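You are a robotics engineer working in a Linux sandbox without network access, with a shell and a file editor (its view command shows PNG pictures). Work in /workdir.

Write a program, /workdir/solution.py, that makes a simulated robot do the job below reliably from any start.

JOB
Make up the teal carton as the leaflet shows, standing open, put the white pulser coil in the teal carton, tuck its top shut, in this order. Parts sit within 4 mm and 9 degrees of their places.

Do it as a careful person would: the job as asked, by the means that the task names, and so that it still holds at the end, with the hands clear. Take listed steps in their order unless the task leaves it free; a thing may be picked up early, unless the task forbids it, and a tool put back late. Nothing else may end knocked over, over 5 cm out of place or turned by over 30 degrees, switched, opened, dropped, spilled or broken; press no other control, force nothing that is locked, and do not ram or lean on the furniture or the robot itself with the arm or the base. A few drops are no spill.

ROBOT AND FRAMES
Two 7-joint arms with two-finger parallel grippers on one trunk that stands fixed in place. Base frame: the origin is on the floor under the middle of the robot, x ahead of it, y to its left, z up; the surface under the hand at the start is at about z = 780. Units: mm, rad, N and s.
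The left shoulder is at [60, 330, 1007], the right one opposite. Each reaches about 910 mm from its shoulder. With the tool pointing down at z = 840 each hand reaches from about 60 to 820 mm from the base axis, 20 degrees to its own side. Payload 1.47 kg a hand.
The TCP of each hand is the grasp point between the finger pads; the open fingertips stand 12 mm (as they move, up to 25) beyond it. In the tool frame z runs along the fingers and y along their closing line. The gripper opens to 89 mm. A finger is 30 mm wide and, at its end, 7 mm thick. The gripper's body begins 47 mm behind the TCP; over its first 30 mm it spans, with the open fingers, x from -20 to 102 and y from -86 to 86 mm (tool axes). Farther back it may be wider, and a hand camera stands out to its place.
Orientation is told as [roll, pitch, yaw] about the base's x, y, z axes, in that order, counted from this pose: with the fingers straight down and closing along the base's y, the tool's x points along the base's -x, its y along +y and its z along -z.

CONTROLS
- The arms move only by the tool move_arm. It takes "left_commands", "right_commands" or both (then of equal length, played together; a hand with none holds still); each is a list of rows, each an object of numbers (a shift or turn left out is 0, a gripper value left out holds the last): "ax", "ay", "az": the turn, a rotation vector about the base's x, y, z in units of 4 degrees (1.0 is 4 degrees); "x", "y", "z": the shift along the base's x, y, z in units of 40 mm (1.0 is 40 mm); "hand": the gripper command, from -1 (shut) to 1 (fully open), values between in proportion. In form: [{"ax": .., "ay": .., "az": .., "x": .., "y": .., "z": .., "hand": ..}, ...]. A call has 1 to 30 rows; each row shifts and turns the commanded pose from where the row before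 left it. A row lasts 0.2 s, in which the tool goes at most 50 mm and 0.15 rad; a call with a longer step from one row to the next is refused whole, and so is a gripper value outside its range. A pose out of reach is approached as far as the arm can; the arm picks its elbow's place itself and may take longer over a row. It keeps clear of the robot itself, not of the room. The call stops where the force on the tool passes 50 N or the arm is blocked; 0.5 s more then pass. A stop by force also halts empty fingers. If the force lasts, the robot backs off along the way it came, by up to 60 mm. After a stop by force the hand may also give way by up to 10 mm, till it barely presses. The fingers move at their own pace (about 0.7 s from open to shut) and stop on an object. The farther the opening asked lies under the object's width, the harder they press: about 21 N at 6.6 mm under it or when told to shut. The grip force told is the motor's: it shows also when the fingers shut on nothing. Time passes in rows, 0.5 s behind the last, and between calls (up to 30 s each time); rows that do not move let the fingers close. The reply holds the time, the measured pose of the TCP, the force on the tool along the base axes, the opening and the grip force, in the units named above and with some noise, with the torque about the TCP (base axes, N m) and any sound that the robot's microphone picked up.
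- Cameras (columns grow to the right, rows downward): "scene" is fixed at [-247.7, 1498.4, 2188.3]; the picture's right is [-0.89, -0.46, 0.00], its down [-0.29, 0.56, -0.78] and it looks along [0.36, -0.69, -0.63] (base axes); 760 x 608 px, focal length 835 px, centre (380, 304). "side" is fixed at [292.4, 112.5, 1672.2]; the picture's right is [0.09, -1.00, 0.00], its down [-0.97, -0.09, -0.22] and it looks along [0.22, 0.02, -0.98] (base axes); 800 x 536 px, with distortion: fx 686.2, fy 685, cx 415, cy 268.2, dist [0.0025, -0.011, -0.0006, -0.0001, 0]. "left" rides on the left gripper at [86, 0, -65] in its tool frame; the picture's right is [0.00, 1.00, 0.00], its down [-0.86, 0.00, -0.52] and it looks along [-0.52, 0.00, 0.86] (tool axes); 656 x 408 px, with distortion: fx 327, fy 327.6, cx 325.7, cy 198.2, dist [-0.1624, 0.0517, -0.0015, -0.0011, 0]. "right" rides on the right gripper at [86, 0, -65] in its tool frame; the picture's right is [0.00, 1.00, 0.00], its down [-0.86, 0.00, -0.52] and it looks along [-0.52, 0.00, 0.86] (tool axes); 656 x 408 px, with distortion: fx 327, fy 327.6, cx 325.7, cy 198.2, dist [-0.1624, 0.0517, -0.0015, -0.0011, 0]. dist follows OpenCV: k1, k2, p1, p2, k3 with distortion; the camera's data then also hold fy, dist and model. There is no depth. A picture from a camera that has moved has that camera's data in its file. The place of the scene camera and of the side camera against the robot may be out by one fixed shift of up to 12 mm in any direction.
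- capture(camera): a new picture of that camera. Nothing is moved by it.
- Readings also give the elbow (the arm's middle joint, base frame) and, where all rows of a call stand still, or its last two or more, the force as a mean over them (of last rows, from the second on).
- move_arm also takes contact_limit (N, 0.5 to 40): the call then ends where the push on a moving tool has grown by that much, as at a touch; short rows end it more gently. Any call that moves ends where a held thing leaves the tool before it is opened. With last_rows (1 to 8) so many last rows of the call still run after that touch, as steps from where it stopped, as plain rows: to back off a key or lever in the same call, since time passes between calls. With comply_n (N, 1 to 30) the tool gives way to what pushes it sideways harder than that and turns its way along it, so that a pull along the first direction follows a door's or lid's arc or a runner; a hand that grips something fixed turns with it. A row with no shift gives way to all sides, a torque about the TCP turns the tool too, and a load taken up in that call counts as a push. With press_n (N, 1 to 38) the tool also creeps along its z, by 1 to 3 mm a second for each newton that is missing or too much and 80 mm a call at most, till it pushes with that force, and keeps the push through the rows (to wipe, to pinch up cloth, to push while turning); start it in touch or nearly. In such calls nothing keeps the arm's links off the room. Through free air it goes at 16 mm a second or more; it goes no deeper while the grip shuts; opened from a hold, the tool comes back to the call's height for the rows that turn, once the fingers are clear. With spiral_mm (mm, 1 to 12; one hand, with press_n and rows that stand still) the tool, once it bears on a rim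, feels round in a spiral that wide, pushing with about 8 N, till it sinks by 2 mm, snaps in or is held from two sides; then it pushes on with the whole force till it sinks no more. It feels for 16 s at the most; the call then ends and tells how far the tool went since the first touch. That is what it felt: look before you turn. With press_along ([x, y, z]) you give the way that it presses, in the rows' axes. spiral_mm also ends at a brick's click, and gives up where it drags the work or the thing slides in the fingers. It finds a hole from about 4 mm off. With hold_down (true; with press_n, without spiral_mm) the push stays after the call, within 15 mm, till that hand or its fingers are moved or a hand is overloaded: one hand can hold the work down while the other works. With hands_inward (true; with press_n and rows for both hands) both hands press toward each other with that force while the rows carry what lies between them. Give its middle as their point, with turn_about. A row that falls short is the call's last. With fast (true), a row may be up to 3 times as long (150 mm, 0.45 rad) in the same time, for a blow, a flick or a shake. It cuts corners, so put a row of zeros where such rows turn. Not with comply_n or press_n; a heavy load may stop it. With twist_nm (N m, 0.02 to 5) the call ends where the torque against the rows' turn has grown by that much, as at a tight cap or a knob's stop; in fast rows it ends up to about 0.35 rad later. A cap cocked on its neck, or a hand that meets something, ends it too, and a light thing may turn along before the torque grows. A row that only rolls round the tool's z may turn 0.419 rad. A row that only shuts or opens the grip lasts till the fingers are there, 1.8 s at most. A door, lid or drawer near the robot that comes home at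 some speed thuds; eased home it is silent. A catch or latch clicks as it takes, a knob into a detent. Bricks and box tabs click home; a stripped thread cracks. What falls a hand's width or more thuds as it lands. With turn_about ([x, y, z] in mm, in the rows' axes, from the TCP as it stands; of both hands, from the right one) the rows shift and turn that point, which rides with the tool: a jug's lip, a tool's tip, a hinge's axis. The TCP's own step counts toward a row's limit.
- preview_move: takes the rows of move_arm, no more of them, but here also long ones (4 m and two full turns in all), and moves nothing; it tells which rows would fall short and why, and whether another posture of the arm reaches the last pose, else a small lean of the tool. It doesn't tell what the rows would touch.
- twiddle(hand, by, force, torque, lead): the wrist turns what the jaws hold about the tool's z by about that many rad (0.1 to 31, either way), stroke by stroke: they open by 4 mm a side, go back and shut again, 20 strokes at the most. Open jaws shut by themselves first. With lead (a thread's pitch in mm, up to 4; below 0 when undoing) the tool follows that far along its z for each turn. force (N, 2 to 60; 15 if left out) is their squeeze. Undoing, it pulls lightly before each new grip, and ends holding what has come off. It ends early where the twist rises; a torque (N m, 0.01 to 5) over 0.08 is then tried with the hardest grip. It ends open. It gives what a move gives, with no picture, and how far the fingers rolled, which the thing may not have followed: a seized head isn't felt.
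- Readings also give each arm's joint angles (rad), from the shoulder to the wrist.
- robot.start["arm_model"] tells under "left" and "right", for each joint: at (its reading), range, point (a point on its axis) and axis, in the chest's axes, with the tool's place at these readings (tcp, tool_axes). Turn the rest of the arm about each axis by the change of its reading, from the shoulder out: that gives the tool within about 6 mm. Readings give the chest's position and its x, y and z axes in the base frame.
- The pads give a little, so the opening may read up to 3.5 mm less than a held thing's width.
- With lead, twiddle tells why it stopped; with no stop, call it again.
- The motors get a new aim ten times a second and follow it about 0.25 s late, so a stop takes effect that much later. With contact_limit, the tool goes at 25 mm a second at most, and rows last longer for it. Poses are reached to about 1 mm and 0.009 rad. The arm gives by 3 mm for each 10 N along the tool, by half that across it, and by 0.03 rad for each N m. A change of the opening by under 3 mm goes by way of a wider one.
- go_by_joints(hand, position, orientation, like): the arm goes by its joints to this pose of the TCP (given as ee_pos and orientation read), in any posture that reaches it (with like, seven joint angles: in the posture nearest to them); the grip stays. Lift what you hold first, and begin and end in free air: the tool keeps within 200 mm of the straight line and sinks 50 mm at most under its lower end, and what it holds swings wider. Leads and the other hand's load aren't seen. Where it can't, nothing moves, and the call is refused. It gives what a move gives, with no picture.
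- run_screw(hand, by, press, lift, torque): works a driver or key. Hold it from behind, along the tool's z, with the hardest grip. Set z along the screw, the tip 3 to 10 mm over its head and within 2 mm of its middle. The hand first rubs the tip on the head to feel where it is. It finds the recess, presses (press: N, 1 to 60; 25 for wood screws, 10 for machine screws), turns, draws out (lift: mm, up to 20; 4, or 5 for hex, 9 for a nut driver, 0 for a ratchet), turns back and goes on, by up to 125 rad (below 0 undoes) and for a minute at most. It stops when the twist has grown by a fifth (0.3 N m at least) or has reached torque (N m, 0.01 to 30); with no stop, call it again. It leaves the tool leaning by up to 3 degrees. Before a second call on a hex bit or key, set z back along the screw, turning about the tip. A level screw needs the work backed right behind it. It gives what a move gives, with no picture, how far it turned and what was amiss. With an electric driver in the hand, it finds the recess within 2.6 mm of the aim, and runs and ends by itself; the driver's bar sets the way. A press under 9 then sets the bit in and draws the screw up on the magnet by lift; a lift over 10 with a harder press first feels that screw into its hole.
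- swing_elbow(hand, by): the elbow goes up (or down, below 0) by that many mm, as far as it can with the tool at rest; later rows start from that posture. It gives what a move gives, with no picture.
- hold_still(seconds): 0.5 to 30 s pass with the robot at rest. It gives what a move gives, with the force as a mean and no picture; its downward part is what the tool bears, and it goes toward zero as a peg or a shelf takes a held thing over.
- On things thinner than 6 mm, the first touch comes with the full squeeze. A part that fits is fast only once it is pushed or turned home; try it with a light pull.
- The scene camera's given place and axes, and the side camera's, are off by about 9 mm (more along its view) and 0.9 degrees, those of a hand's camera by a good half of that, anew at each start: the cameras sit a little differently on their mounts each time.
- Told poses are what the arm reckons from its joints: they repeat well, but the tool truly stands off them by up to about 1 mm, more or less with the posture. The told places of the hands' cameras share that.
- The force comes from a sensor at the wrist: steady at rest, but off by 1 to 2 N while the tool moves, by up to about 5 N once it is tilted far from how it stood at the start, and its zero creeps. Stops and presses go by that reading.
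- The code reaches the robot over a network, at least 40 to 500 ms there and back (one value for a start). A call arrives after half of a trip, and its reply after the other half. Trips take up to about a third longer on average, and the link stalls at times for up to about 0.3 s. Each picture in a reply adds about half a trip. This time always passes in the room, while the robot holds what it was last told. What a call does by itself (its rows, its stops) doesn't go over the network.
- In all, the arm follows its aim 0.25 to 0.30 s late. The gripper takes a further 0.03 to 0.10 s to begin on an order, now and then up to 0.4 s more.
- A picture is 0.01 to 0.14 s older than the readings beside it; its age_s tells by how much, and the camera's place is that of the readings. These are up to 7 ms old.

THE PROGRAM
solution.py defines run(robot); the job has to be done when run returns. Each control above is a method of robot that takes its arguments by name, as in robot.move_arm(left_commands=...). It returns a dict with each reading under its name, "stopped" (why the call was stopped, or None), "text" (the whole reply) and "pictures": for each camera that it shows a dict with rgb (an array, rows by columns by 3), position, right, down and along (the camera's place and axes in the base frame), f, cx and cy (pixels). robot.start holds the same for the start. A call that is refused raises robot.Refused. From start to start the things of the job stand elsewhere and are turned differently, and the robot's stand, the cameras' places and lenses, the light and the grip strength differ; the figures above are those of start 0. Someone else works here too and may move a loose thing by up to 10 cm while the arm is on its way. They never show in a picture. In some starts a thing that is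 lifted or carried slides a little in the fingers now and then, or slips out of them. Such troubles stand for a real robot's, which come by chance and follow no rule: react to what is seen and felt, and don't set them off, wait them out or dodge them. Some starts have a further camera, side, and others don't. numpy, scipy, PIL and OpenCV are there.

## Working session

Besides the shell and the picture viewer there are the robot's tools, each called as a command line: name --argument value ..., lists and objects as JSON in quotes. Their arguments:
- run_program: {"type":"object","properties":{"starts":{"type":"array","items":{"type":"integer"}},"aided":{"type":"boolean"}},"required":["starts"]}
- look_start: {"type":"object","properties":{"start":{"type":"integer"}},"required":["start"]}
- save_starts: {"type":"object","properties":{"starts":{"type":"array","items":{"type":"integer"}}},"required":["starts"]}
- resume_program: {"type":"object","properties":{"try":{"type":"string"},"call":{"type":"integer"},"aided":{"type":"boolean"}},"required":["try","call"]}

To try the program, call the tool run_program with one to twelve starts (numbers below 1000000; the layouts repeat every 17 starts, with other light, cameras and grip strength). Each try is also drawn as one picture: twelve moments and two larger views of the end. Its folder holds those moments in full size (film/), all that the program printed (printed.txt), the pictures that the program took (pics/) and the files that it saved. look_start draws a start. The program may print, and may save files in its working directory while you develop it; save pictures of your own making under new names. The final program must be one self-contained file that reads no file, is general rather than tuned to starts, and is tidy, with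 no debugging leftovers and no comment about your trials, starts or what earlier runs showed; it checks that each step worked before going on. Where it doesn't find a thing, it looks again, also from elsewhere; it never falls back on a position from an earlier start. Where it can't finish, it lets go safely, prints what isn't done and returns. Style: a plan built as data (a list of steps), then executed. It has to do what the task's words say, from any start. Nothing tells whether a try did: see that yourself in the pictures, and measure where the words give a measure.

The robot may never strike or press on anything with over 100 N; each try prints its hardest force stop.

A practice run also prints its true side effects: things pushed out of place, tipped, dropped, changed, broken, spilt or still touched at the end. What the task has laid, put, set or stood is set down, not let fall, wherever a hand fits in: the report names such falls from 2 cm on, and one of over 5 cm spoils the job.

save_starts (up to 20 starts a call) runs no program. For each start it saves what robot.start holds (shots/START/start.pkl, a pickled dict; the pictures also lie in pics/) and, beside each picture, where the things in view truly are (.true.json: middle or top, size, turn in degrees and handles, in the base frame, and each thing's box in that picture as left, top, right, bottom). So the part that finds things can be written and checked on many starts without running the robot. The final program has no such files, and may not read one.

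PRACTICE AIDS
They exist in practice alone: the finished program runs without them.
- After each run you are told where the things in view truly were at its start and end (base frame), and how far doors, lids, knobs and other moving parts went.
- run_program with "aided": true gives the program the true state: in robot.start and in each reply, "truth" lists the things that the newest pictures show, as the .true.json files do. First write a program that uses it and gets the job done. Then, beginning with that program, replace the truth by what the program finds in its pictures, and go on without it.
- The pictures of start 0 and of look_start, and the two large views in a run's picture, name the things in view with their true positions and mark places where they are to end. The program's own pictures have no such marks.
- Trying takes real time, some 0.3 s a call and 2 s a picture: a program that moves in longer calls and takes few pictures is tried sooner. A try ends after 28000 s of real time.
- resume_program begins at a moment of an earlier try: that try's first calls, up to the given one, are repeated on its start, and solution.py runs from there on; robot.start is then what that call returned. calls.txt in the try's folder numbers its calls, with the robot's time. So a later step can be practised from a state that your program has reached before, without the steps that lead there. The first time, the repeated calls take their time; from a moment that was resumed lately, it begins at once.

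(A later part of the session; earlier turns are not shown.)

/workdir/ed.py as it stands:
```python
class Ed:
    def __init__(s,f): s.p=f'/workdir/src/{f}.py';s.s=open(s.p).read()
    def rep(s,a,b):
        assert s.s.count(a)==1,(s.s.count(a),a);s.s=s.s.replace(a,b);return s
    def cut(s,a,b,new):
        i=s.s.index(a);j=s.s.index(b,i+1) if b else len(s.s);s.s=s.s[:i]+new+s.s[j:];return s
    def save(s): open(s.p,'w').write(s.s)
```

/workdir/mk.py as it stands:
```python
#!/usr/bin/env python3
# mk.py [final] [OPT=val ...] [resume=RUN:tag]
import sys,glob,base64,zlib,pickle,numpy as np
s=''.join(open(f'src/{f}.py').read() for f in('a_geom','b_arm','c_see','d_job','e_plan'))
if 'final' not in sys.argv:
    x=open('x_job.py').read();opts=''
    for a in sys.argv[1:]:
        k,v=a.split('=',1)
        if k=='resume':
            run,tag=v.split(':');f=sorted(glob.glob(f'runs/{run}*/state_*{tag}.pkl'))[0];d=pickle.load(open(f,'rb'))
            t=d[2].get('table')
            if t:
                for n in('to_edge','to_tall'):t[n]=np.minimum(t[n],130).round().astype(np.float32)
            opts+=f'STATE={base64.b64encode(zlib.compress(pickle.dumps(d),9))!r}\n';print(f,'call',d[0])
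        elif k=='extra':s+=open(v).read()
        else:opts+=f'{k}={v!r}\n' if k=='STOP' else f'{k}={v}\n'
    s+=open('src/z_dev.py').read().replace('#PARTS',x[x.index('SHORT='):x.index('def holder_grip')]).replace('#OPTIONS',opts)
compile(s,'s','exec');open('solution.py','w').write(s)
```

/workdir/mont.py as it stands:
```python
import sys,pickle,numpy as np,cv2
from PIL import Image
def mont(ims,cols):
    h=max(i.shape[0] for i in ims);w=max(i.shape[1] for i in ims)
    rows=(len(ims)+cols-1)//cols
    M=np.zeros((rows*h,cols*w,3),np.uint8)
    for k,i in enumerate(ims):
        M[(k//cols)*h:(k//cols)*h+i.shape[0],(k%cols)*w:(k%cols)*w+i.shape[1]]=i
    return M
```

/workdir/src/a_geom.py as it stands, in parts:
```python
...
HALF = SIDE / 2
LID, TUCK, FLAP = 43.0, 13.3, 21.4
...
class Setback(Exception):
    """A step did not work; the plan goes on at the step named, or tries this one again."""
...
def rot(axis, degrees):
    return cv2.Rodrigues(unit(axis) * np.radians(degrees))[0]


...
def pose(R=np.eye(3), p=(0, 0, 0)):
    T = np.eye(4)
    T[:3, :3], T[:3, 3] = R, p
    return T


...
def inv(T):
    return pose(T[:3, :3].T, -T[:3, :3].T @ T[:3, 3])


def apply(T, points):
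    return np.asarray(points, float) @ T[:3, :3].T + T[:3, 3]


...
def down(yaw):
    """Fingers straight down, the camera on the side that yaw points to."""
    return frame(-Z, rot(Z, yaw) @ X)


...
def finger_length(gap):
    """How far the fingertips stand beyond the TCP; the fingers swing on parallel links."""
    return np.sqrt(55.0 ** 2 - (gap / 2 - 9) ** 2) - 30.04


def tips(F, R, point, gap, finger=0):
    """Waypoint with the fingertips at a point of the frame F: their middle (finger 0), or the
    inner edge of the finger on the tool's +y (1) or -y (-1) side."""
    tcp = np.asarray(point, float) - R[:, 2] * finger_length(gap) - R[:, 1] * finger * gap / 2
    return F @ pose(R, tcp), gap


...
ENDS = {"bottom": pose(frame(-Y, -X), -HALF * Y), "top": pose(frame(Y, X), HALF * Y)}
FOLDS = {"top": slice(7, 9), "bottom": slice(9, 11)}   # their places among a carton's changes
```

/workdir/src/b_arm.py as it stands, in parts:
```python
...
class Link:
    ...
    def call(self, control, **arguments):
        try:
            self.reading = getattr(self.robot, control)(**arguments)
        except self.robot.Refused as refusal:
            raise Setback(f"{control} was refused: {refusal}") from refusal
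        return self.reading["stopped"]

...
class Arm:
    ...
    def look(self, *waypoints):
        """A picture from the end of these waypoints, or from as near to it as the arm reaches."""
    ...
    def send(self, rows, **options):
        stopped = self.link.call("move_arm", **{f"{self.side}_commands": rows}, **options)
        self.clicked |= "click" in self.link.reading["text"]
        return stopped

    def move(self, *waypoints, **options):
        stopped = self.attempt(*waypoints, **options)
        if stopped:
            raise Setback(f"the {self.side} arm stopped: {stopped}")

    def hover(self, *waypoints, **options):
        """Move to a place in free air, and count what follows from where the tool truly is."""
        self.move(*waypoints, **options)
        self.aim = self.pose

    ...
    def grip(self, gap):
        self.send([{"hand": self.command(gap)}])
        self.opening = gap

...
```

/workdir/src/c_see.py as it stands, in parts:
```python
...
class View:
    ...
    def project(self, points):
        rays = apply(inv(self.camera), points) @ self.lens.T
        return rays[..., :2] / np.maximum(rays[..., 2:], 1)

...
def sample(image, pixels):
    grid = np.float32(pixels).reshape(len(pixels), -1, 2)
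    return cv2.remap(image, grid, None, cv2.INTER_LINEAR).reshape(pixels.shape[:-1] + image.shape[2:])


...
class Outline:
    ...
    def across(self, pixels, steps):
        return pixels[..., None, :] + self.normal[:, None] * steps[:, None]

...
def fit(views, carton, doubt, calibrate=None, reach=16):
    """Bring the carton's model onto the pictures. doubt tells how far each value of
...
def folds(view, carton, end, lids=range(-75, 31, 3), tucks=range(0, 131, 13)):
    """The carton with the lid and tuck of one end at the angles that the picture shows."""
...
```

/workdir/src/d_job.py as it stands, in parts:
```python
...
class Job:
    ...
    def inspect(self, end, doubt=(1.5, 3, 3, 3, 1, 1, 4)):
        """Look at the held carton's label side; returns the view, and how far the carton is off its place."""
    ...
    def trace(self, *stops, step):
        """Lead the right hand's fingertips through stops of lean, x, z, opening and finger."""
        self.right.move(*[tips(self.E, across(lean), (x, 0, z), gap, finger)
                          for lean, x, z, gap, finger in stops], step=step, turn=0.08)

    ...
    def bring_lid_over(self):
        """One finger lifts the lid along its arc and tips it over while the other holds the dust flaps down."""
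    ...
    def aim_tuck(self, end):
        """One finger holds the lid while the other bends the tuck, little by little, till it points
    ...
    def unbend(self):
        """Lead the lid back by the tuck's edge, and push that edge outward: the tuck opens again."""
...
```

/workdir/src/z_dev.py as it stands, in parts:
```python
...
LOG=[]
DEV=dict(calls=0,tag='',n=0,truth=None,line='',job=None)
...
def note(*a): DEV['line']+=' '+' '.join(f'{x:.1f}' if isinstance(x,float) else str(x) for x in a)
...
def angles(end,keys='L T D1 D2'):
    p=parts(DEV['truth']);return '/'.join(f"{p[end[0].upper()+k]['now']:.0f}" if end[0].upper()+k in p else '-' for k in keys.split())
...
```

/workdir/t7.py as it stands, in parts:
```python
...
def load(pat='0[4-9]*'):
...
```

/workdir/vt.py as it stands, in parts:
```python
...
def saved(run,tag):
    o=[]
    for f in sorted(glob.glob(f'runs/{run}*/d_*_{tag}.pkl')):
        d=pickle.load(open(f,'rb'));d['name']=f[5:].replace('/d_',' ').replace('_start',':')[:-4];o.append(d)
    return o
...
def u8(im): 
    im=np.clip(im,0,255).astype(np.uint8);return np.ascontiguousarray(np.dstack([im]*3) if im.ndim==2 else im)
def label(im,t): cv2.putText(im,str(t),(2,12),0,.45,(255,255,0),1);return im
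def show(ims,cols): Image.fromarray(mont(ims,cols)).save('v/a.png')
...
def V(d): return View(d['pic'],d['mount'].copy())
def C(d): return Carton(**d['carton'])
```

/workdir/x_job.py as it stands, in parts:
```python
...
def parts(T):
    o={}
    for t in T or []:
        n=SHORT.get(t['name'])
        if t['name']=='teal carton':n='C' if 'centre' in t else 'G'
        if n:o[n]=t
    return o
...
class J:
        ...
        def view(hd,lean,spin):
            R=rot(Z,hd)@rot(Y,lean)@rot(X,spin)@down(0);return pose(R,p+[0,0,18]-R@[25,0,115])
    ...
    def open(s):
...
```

```bash
cd /workdir && cat > t8.py <<'EOF'
from vt import *
def cut_edges(view,E,slack=1.2,y0=22,y1=20.8):
    def ridge(F,along,taper,slack):
        along,aside=np.meshgrid(along,np.arange(-slack,slack+.01,.1))
        lines=[np.dstack([aside+x,-taper*along**2,along]) for x in(-.8,0,.8)]
        red=sample(view.rgb[...,0],view.project(apply(F,lines)))
        return (2*red[1]-red[0]-red[2]).mean(1).max()
    def lid_edge(a):return E@pose(rot(Y,a),(-HALF,y0,.5))
    lid=max(np.arange(48,80,.25),key=lambda a:ridge(lid_edge(a),np.arange(28,41,.5),0,0))
    tuck=max(np.arange(60,131,.5),key=lambda a:ridge(lid_edge(lid)@pose(rot(Y,a),(0,y1-y0,LID)),np.arange(1.5,7.5,.4),1/128,slack))
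    return lid,tuck
if not os.path.exists('v/D.pkl') or 'new' in sys.argv:
  D=[]
  for f in sorted(glob.glob('runs/0[4-9]*/d_*_tuck?.pkl')):
    d=pickle.load(open(f,'rb'))
    if 'mount' not in d or not d.get('truth'):continue
    end='top' if f[-5]=='t' else 'bottom';p=parts(d['truth']);k=end[0].upper()
    if k+'L' not in p or k+'T' not in p or not 52<p[k+'L']['now']<76 or d['gaps'][1]>30:continue
    D.append((f,C(d).K@ENDS[end],p[k+'L']['now'],p[k+'T']['now'],end))
  pickle.dump(D,open('v/D.pkl','wb'))
D=pickle.load(open('v/D.pkl','rb'));D.sort(key=lambda d:d[3]);VV=[V(pickle.load(open(d[0],'rb'))) for d in D]
for a in((1.2,22,20.8),(.6,22,20.8),(1.2,21.5,20.8),(1.2,22,21.5)):
    R=np.array([(d[2],d[3],*cut_edges(v,d[1],*a)) for d,v in zip(D,VV)]);e=R[:,2:]-R[:,:2];m=(R[:,1]>93)&(R[:,1]<111)
    print(a,e[m].mean(0),e[m].std(0),abs(e[m]).max(0))
    if a==(1.2,22,20.8):print(' '.join(f'{r[0]:.0f}/{r[1]:.0f}:{x[0]:+.0f}{x[1]:+.0f}' for r,x in zip(R,e)))
EOF
python3 t8.py
```

```text
(1.2, 22, 20.8) [0.6 0.1] [0.7 1. ] [3.2 2.9]
65/80:+0-1 66/85:+1-2 65/85:-0-0 64/86:+2-6 63/86:+0+2 58/86:-1+3 67/87:+1-1 65/88:+1-1 66/88:+0-1 66/89:+1+2 69/90:+1-2 66/90:-0-1 66/91:+0-1 67/92:+1-1 70/93:+1-1 67/94:+1-1 61/94:+1-0 62/94:+0+2 63/94:+1+0 64/94:+1+0 65/94:+1-0 63/94:+1+1 65/94:+1+0 59/95:-0+3 68/95:+1-1 65/95:+0+1 66/95:+0+1 68/96:+0+1 68/96:+1+0 60/96:-0+2 61/96:+0+0 62/96:+0+0 69/96:+0-0 63/96:+1+1 63/96:+1+0 64/96:+1-0 64/96:+1-1 65/97:+0-1 69/97:+0-0 67/97:+0+0 64/98:+0-0 70/98:+1+1 62/98:-0+2 62/98:-0+2 66/99:+1-1 69/99:+1+1 69/99:+1+0 70/99:+1-1 62/99:+1+0 65/100:+0+1 72/100:+1+1 66/100:+0+1 64/101:-0+1 62/101:+3-3 58/102:+3-2 71/102:+1-2 66/103:+0-0 76/105:+1-0 72/105:+1+0 63/106:-0+1 72/106:-0+2 72/108:+1-2 64/109:+1-0 66/109:+0+0 66/109:+0-0 61/109:+3-2 65/110:+1+0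 73/110:+1+0 66/113:+0-1 73/114:+1-5 73/114:+1-2 74/130:-1+0 74/130:+0-0 74/130:+2-2 71/130:+0-2 72/130:+1-4 72/130:+2-2
(0.6, 22, 20.8) [0.6 0.3] [0.7 1. ] [3.2 3.1]
(1.2, 21.5, 20.8) [ 1.5 -1.5] [0.7 1.7] [4. 9.]
(1.2, 22, 21.5) [ 0.6 -0.8] [0.7 1.8] [3.2 8.5]
```

```bash
cd /workdir && ls runs/053_start0/film runs/053_start0/pics | head -30; cat > t9.py <<'EOF'
from vt import *
for run in sys.argv[1:]:
  L=pickle.load(open(glob.glob(f'runs/{run}*/log.pkl')[0],'rb'))
  for c,t,n,k,o in L:
    if t not in('tuckt','push_flaps','creaset','lay_back') or n!='move_arm':continue
    T={s:pose(Rotation.from_euler('xyz',o[s+'_orientation']).as_matrix()@down(180),o[s+'_ee_pos']) for s in('left','right')}
    fr=T['right'][:3,:3].T@o['right_contact_force'];fl=T['right'][:3,:3].T@o['left_contact_force']
    if np.linalg.norm(fr)>1.2:print(run,c,t,'left cam in right tool',apply(inv(T['right'])@T['left'],(86,0,-65)),'F',fr,fl,'M',T['right'][:3,:3].T@o['right_moment']*1000)
EOF
python3 t9.py 053_start0 052 050 048_start4 046
```

```text
runs/053_start0/film:
00_0s.png
01_26s.png
02_52s.png
03_71s.png
04_97s.png
05_126s.png
06_158s.png
07_197s.png
08_248s.png
09_296s.png
10_369s.png
11_455s.png

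runs/053_start0/pics:
000_left.json
000_left.png
000_right.json
000_right.png
000_scene.json
000_scene.png
000_side.json
000_side.png
008_right.json
008_right.png
010_right.json
010_right.png
013_right.json
013_right.png
020_right.json
053_start0 185 creaset left cam in right tool [-54.4  15.7 -63.5] F [ 1.4 -1.2 -2.6] [-1.4  2.3  2.7] M [ -93.7 -253.8   38.9]
053_start0 186 creaset left cam in right tool [-54.4  15.5 -63.7] F [ 1.2 -1.8 -2.2] [-1.   2.5  2.2] M [-154.8 -197.7   64.6]
053_start0 191 lay_back left cam in right tool [-51.   42.2 -65.7] F [-1.3  1.1 -2.2] [ 0.8 -0.2  1.9] M [ -7.3  29.8 -18.9]
053_start0 232 push_flaps left cam in right tool [-92.8  -4.1 -54. ] F [-1.2  0.  -0.4] [0.4 0.4 0.1] M [  8.5 196.3 -10.4]
053_start0 233 push_flaps left cam in right tool [-68.7  -3.6 -66.4] F [ 1.   0.2 -2.7] [-0.4  0.4 -0. ] M [ -1.9 101.9 -10.2]
053_start0 237 push_flaps left cam in right tool [-72.8  -3.6 -27.6] F [-1.9  0.6 -1.5] [ 0.8 -0.2 -0.4] M [22.8 45.4 -3.8]
053_start0 245 tuckt left cam in right tool [-51.3 -10.9 -59.3] F [ 2.2 -1.6 -3.4] [-2.2  0.7 -0.1] M [-136.6 -348.3   81.2]
053_start0 246 tuckt left cam in right tool [-51.4 -19.8 -59.2] F [ 3.5 -2.1 -1.8] [-3.   1.8 -0.4] M [-118.1 -378.8  148.1]
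053_start0 247 tuckt left cam in right tool [-47.2 -26.3 -57.8] F [-0.1  3.2 -1.5] [ 0.1 -2.7  0.3] M [ 294.7  -67.4 -178.9]
053_start0 249 tuckt left cam in right tool [-48.1 -24.4 -57.4] F [-0.5  1.7 -0.8] [ 0.7 -2.   0.1] M [ 159.2   17.  -109.9]
053_start0 251 tuckt left cam in right tool [-48.8 -26.1 -62. ] F [ 0.7  8.4 -3.7] [ 0.  -7.3  0.4] M [ 763.9 -236.8 -417.6]
053_start0 258 tuckt left cam in right tool [-52.  -10.1 -60.4] F [ 2.1 -0.5 -2.3] [-1.   0.7 -0.2] M [ -15.7 -298.4   40.2]
053_start0 259 tuckt left cam in right tool [-51.5 -18.8 -58.4] F [ 2.  -2.3 -2.1] [-1.6  1.9 -0.3] M [ -61.9 -223.3   87.7]
053_start0 264 tuckt left cam in right tool [-50.2 -23.6 -57.2] F [ 1.2 -0.2 -1.5] [-1.2  0.4  0. ] M [   6.8 -169.9   29.8]
053_start0 267 tuckt left cam in right tool [-50.   32.4 -61.6] F [ 2.1  1.5 -1. ] [-1.8 -0.5  1.6] M [ 139.8 -228.9 -100.9]
052 174 tuckt left cam in right tool [-51.7 -10.6 -60.2] F [ 1.  -1.1 -2.1] [-1.9  0.2  0.3] M [-141.  -182.3   35.9]
052 175 tuckt left cam in right tool [-51.4 -20.7 -59.6] F [ 1.5 -1.4 -0.9] [-1.9  0.8  0.4] M [-158.7 -160.4   59.8]
052 190 tuckt left cam in right tool [-52.  -13.2 -61.3] F [ 0.1 -0.4 -2.9] [-0.4  0.1  0.3] M [-3.7  9.7  9.6]
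052 191 tuckt left cam in right tool [-51.6 -12.5 -60.6] F [ 0.1 -2.9 -4.7] [-0.6  2.6  0.4] M [105.9  31.2  30.3]
052 205 tuckt left cam in right tool [-51.1 -10.5 -60.2] F [ 1.6 -1.2 -3.1] [-2.5  0.6  0.3] M [-149.7 -295.6   39. ]
052 206 tuckt left cam in right tool [-51.2 -20.  -59.8] F [ 2.1 -2.1 -1. ] [-2.5  1.2 -0. ] M [-205.9 -222.3  107.6]
052 218 tuckt left cam in right tool [-52.2 -18.6 -64. ] F [ 1.4  0.2 -1.7] [-1.7 -0.5  0.3] M [  28.2 -204.2    0.1]
050 162 push_flaps left cam in right tool [-68.7  -2.7 -66.7] F [ 0.6  0.  -1.7] [-0.7  0.1  0.2] M [-22.4  55.7  10. ]
050 166 push_flaps left cam in right tool [-73.6  -3.7 -27.8] F [-0.8  0.9 -0.4] [-0.1  0.3  0.7] M [128.6  60.4  20.3]
050 169 push_flaps left cam in right tool [-66.   -0.2  37.7] F [-1.2  0.2  0.3] [-0.5  0.1  0.2] M [ 18.8 156.1  13.5]
050 174 tuckt left cam in right tool [-52.2 -10.5 -60.9] F [ 1.  -1.1 -1.9] [-1.3  0.4  0.1] M [-145.4 -172.6   33.9]
050 175 tuckt left cam in right tool [-51.2 -20.4 -59.6] F [ 1.3 -1.4 -0.3] [-1.8  0.8  0.5] M [-167.7 -109.7   56.8]
050 184 tuckt left cam in right tool [-51.1 -13.3 -61.4] F [ 0.7 -0.5 -2.9] [-1.4  0.3  0.4] M [-4.1 64.4 27. ]
050 190 tuckt left cam in right tool [-51.  -13.3 -61.1] F [ 0.3 -0.3 -1.9] [-1.3 -0.3  0.3] M [-35.6  62.   16.9]
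050 191 tuckt left cam in right tool [-50.4 -14.3 -61. ] F [ 1.1 -2.3 -6. ] [-1.6  2.9  0.2] M [ 190.4 -183.1   -6.3]
048_start4 114 creaset left cam in right tool [-53.1  18.3 -62.1] F [ 1.4 -2.3 -2.7] [-1.5  1.9  2.4] M [-272.9 -259.8   65. ]
048_start4 115 creaset left cam in right tool [-52.9  18.1 -62.5] F [ 1.6 -1.8 -3. ] [-1.9  1.5  2.6] M [-217.8 -282.6   57.6]
048_start4 120 lay_back left cam in right tool [-51.7  44.  -65.5] F [-0.6 -0.5 -1.2] [0.5 0.2 0.6] M [-14.4 -24.3  -1.1]
048_start4 162 push_flaps left cam in right tool [-69.5   0.8 -65.4] F [ 2.   0.4 -3.5] [-1.1 -0.8 -0.7] M [-50.8  -4.4  -0.8]
048_start4 166 push_flaps left cam in right tool [-72.9  -0.4 -25.4] F [-2.1  0.7 -3.7] [-0.8 -0.5 -0.5] M [-31.7   1.    9.7]
048_start4 181 tuckt left cam in right tool [-52.6 -16.4 -62.8] F [ 0.4 -0.8 -1.4] [-0.3  1.1 -0.4] M [-27.  -49.7  10. ]Traceback (most recent call last):
  File "/workdir/t9.py", line 3, in <module>
    L=pickle.load(open(glob.glob(f'runs/{run}*/log.pkl')[0],'rb'))
                       ~~~~~~~~~~~~~~~~~~~~~~~~~~~~~~~~~^^^
IndexError: list index out of range
```

```bash
cd /workdir; cat > t10.py <<'EOF'
from vt import *
ims=[]
for r in('053_start7','053_start5','053_start2','053_start3','053_start0'):
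  for d in saved(r,'put_coil'):
    v=V(d);c=C(d);m=v.project(c.K[:3,3]).round().astype(int);h=90
    im=cv2.copyMakeBorder(u8(v.rgb),h,h,h,h,0)[m[1]:m[1]+2*h,m[0]:m[0]+2*h]
    ims.append(label(cv2.resize(im,None,fx=1.6,fy=1.6),d['name'][:12]))
show(ims[::2]+ims[1::2],5)
EOF
python3 t10.py
```

```text
(no output)
```

View /workdir/v/a.png

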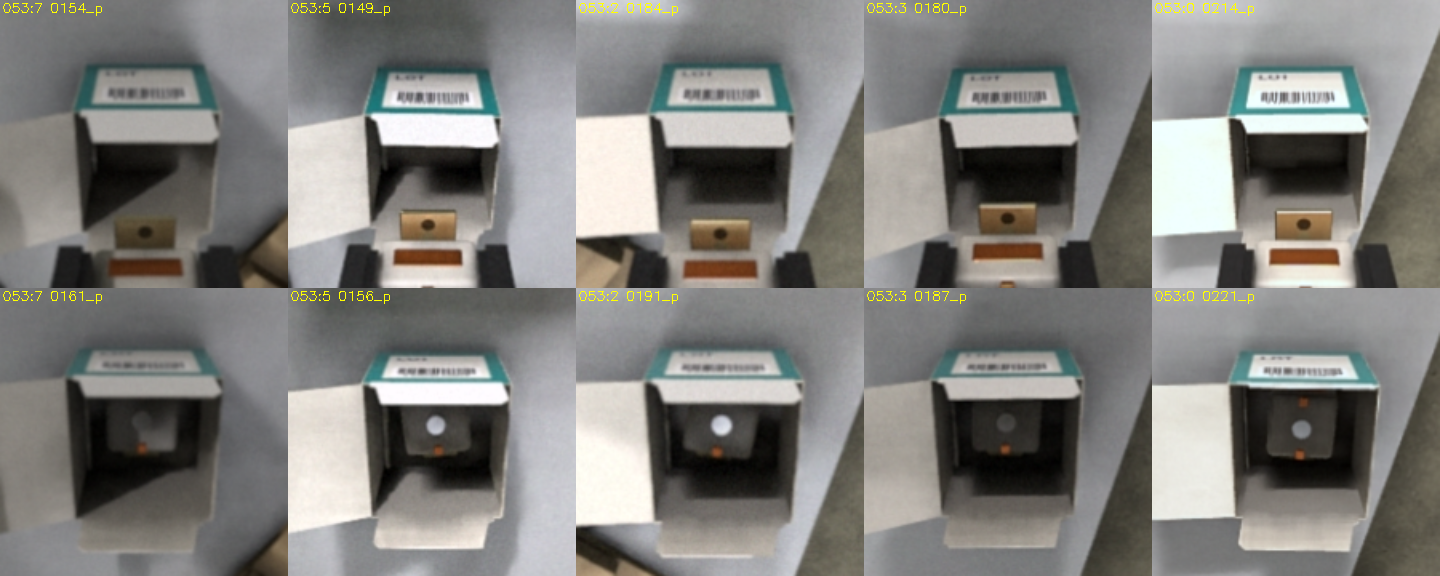

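```bash
cd /workdir && python3 - <<'EOF'
from ed import Ed
Ed('c_see').cut('def tuck_angle','def patches','''def cut_edges(view, E):
    """The angles of a half-shut lid and of its tuck, from the way that their bright cut edges run."""
    def ridge(F, along, taper, slack):
        along, aside = np.meshgrid(along, np.arange(-slack, slack + 0.01, 0.1))
        lines = [np.dstack([aside + x, -taper * along ** 2, along]) for x in (-0.8, 0, 0.8)]
        red = sample(view.rgb[..., 0], view.project(apply(F, lines)))
        return (2 * red[1] - red[0] - red[2]).mean(1).max()

    def hinge(angle):
        return E @ pose(rot(Y, angle), (-HALF, HALF, 0.5))

    def crease(angle):
        return hinge(lid) @ pose(rot(Y, angle), (0, -1.2, LID))

    lid = max(np.arange(48, 80, 0.25), key=lambda angle: ridge(hinge(angle), np.arange(28, 41, 0.5), 0, 0))
    return lid, max(np.arange(60, 131, 0.5),
                    key=lambda angle: ridge(crease(angle), np.arange(1.5, 7.5, 0.4), 1 / 128, 1.2))


''').save()
e=Ed('d_job')
e.rep('''ENTRY = 102 ''','''CLEAR = pose(rot(X, -3), (0, 4, 0.6))  # keeps the right hand off the left one's camera
ENTRY = 102 ''')
e.rep('''        self.right.move(*[tips(self.E, across(lean)''','''        self.right.move(*[tips(self.E @ CLEAR, across(lean)''')
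e.cut('    @property\n    def fingertip','    def crease','')
e.rep('''        self.E = E = self.carton.K @ ENDS[end]
        arm.hover(tips(E, across(), hinge + 75''','''        E = self.E @ CLEAR
        arm.hover(tips(E, across(), hinge + 75''')
e.rep('''        self.carton = replace(self.carton, bottom=(*self.carton.bottom[:2], 60))
        self.inspect("bottom")
''','''        self.carton = replace(self.carton, bottom=(*self.carton.bottom[:2], 60))
''').rep('''        self.carton = replace(self.carton, top=(*self.carton.top[:2], 60))
        self.inspect("top")
''','''        self.carton = replace(self.carton, top=(*self.carton.top[:2], 60))
''')
e.cut('    def sight_end','    def bring_lid_over','''    def sight_lid(self, end):
        """The angles of an end's lid and tuck."""
        view = self.inspect(end)[0]
        self.carton = folds(view, self.carton, end, range(90, -91, -4), (0, 70, ENTRY))
        return getattr(self.carton, end)[:2]

''')
e.cut('    def aim_tuck','    def unbend','''    def aim_tuck(self, end):
        """One finger holds the lid while the other bends the tuck, little by little, till it points
        at the slot behind the wall; tells whether it does."""
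        arm = self.right
        doubt = np.r_[1.5, 1, 1, 1, 1, 1, 2, 0, 0, 0, 0]
        doubt[FOLDS[end]] = 5, 15
        guess = replace(self.carton, **{end: (65, getattr(self.carton, end)[1], 80)})
        self.carton = fit([arm.look()], guess, doubt, reach=10)[0]
        self.E = self.carton.K @ ENDS[end]
        self.trace((3, -1.3, 10.8, 29, -1), (3, -1.3, 10.8, 25, -1), (11.5, 23, 5.8, 28.5, 1), step=3)
        for _ in range(9):
            tuck = cut_edges(arm.look(), self.E)[1]
            if tuck > ENTRY - 2:
                break
            arm.grip(arm.opening - np.clip((ENTRY - tuck) / 4.5, 0.8, 2.5))
        return abs(tuck - ENTRY) < 6.5

    def dip_tuck(self):
        """Take the finger off the tuck, and lower the lid till the tuck is in the slot."""
        arm = self.right
        x = apply(inv(self.E) @ arm.pose, (0, arm.gap / 2, finger_length(arm.gap)))[0] + 2
        self.trace(*[(lean, x + out, z, arm.opening, 1) for lean, out, z in ((11, 0, 5.8), (10, 0, 2.4), (2.5, 1, 2.4))],
                   step=1.5)

''')
e.cut('    def tuck(self','    # ------------------------------------------------------------ the coil','''    def tuck(self, end):
        lid, _ = self.sight_lid(end)
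        if lid < 70:
            if lid > -5:
                self.unbend()
            self.bring_lid_over()
            if not self.aim_tuck(end):
                self.unbend()
                self.carton = replace(self.carton, **{end: (-45, 70, 60)})
                raise Setback("the tuck does not point at the slot")
            self.dip_tuck()
        gap = self.right.opening
        self.trace((3, 4, 4.5, gap, -1), (0, 7, 0.8, gap, -1), step=2)
        self.trace((0, 8, 60, gap, -1), step=15)
        self.carton = replace(self.carton, **{end: (90, ENTRY, 90)})
        lid, tuck = self.sight_lid(end)
        if lid < 84 or tuck < 45:
            raise Setback("the lid is not tucked in")
        self.carton = replace(self.carton, **{end: (90, ENTRY, 90)})

''')
e.rep("(0, -30, 60), arm.opening))","(0, -58, 62), arm.opening))").save()
Ed('b_arm').rep('        self.clicked = False\n','').cut('    def send(','    def move(','''    def send(self, rows, **options):
        return self.link.call("move_arm", **{f"{self.side}_commands": rows}, **options)

''').save()
e=Ed('z_dev')
e.cut('_ta=tuck_angle','_att=Arm','''_ce=cut_edges
def cut_edges(v,E):
    a=_ce(v,E);note(f"{a[1]:.0f}({angles(DEV['tag'][-1],'T')})");return a
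_sl=Job.sight_lid
def sight_lid(s,end):
    a=_sl(s,end);note(f"lid{a[0]:.0f}({angles(end,'L')})");return a
Job.sight_lid=sight_lid
''').rep("(q<.65 or","(q<.55 or").rep("            LOG.append(","""            if n=='move_arm' and np.linalg.norm(o['right_moment'])>.25 and np.linalg.norm(o['right_contact_force'])>2.5 and DEV['tag'] not in('push_flaps','survey'):note(f"M{np.linalg.norm(o['right_moment']):.2f}@{DEV['calls']}")
            LOG.append(""").save()
EOF
./mk.py
```

```text
(no output)
```

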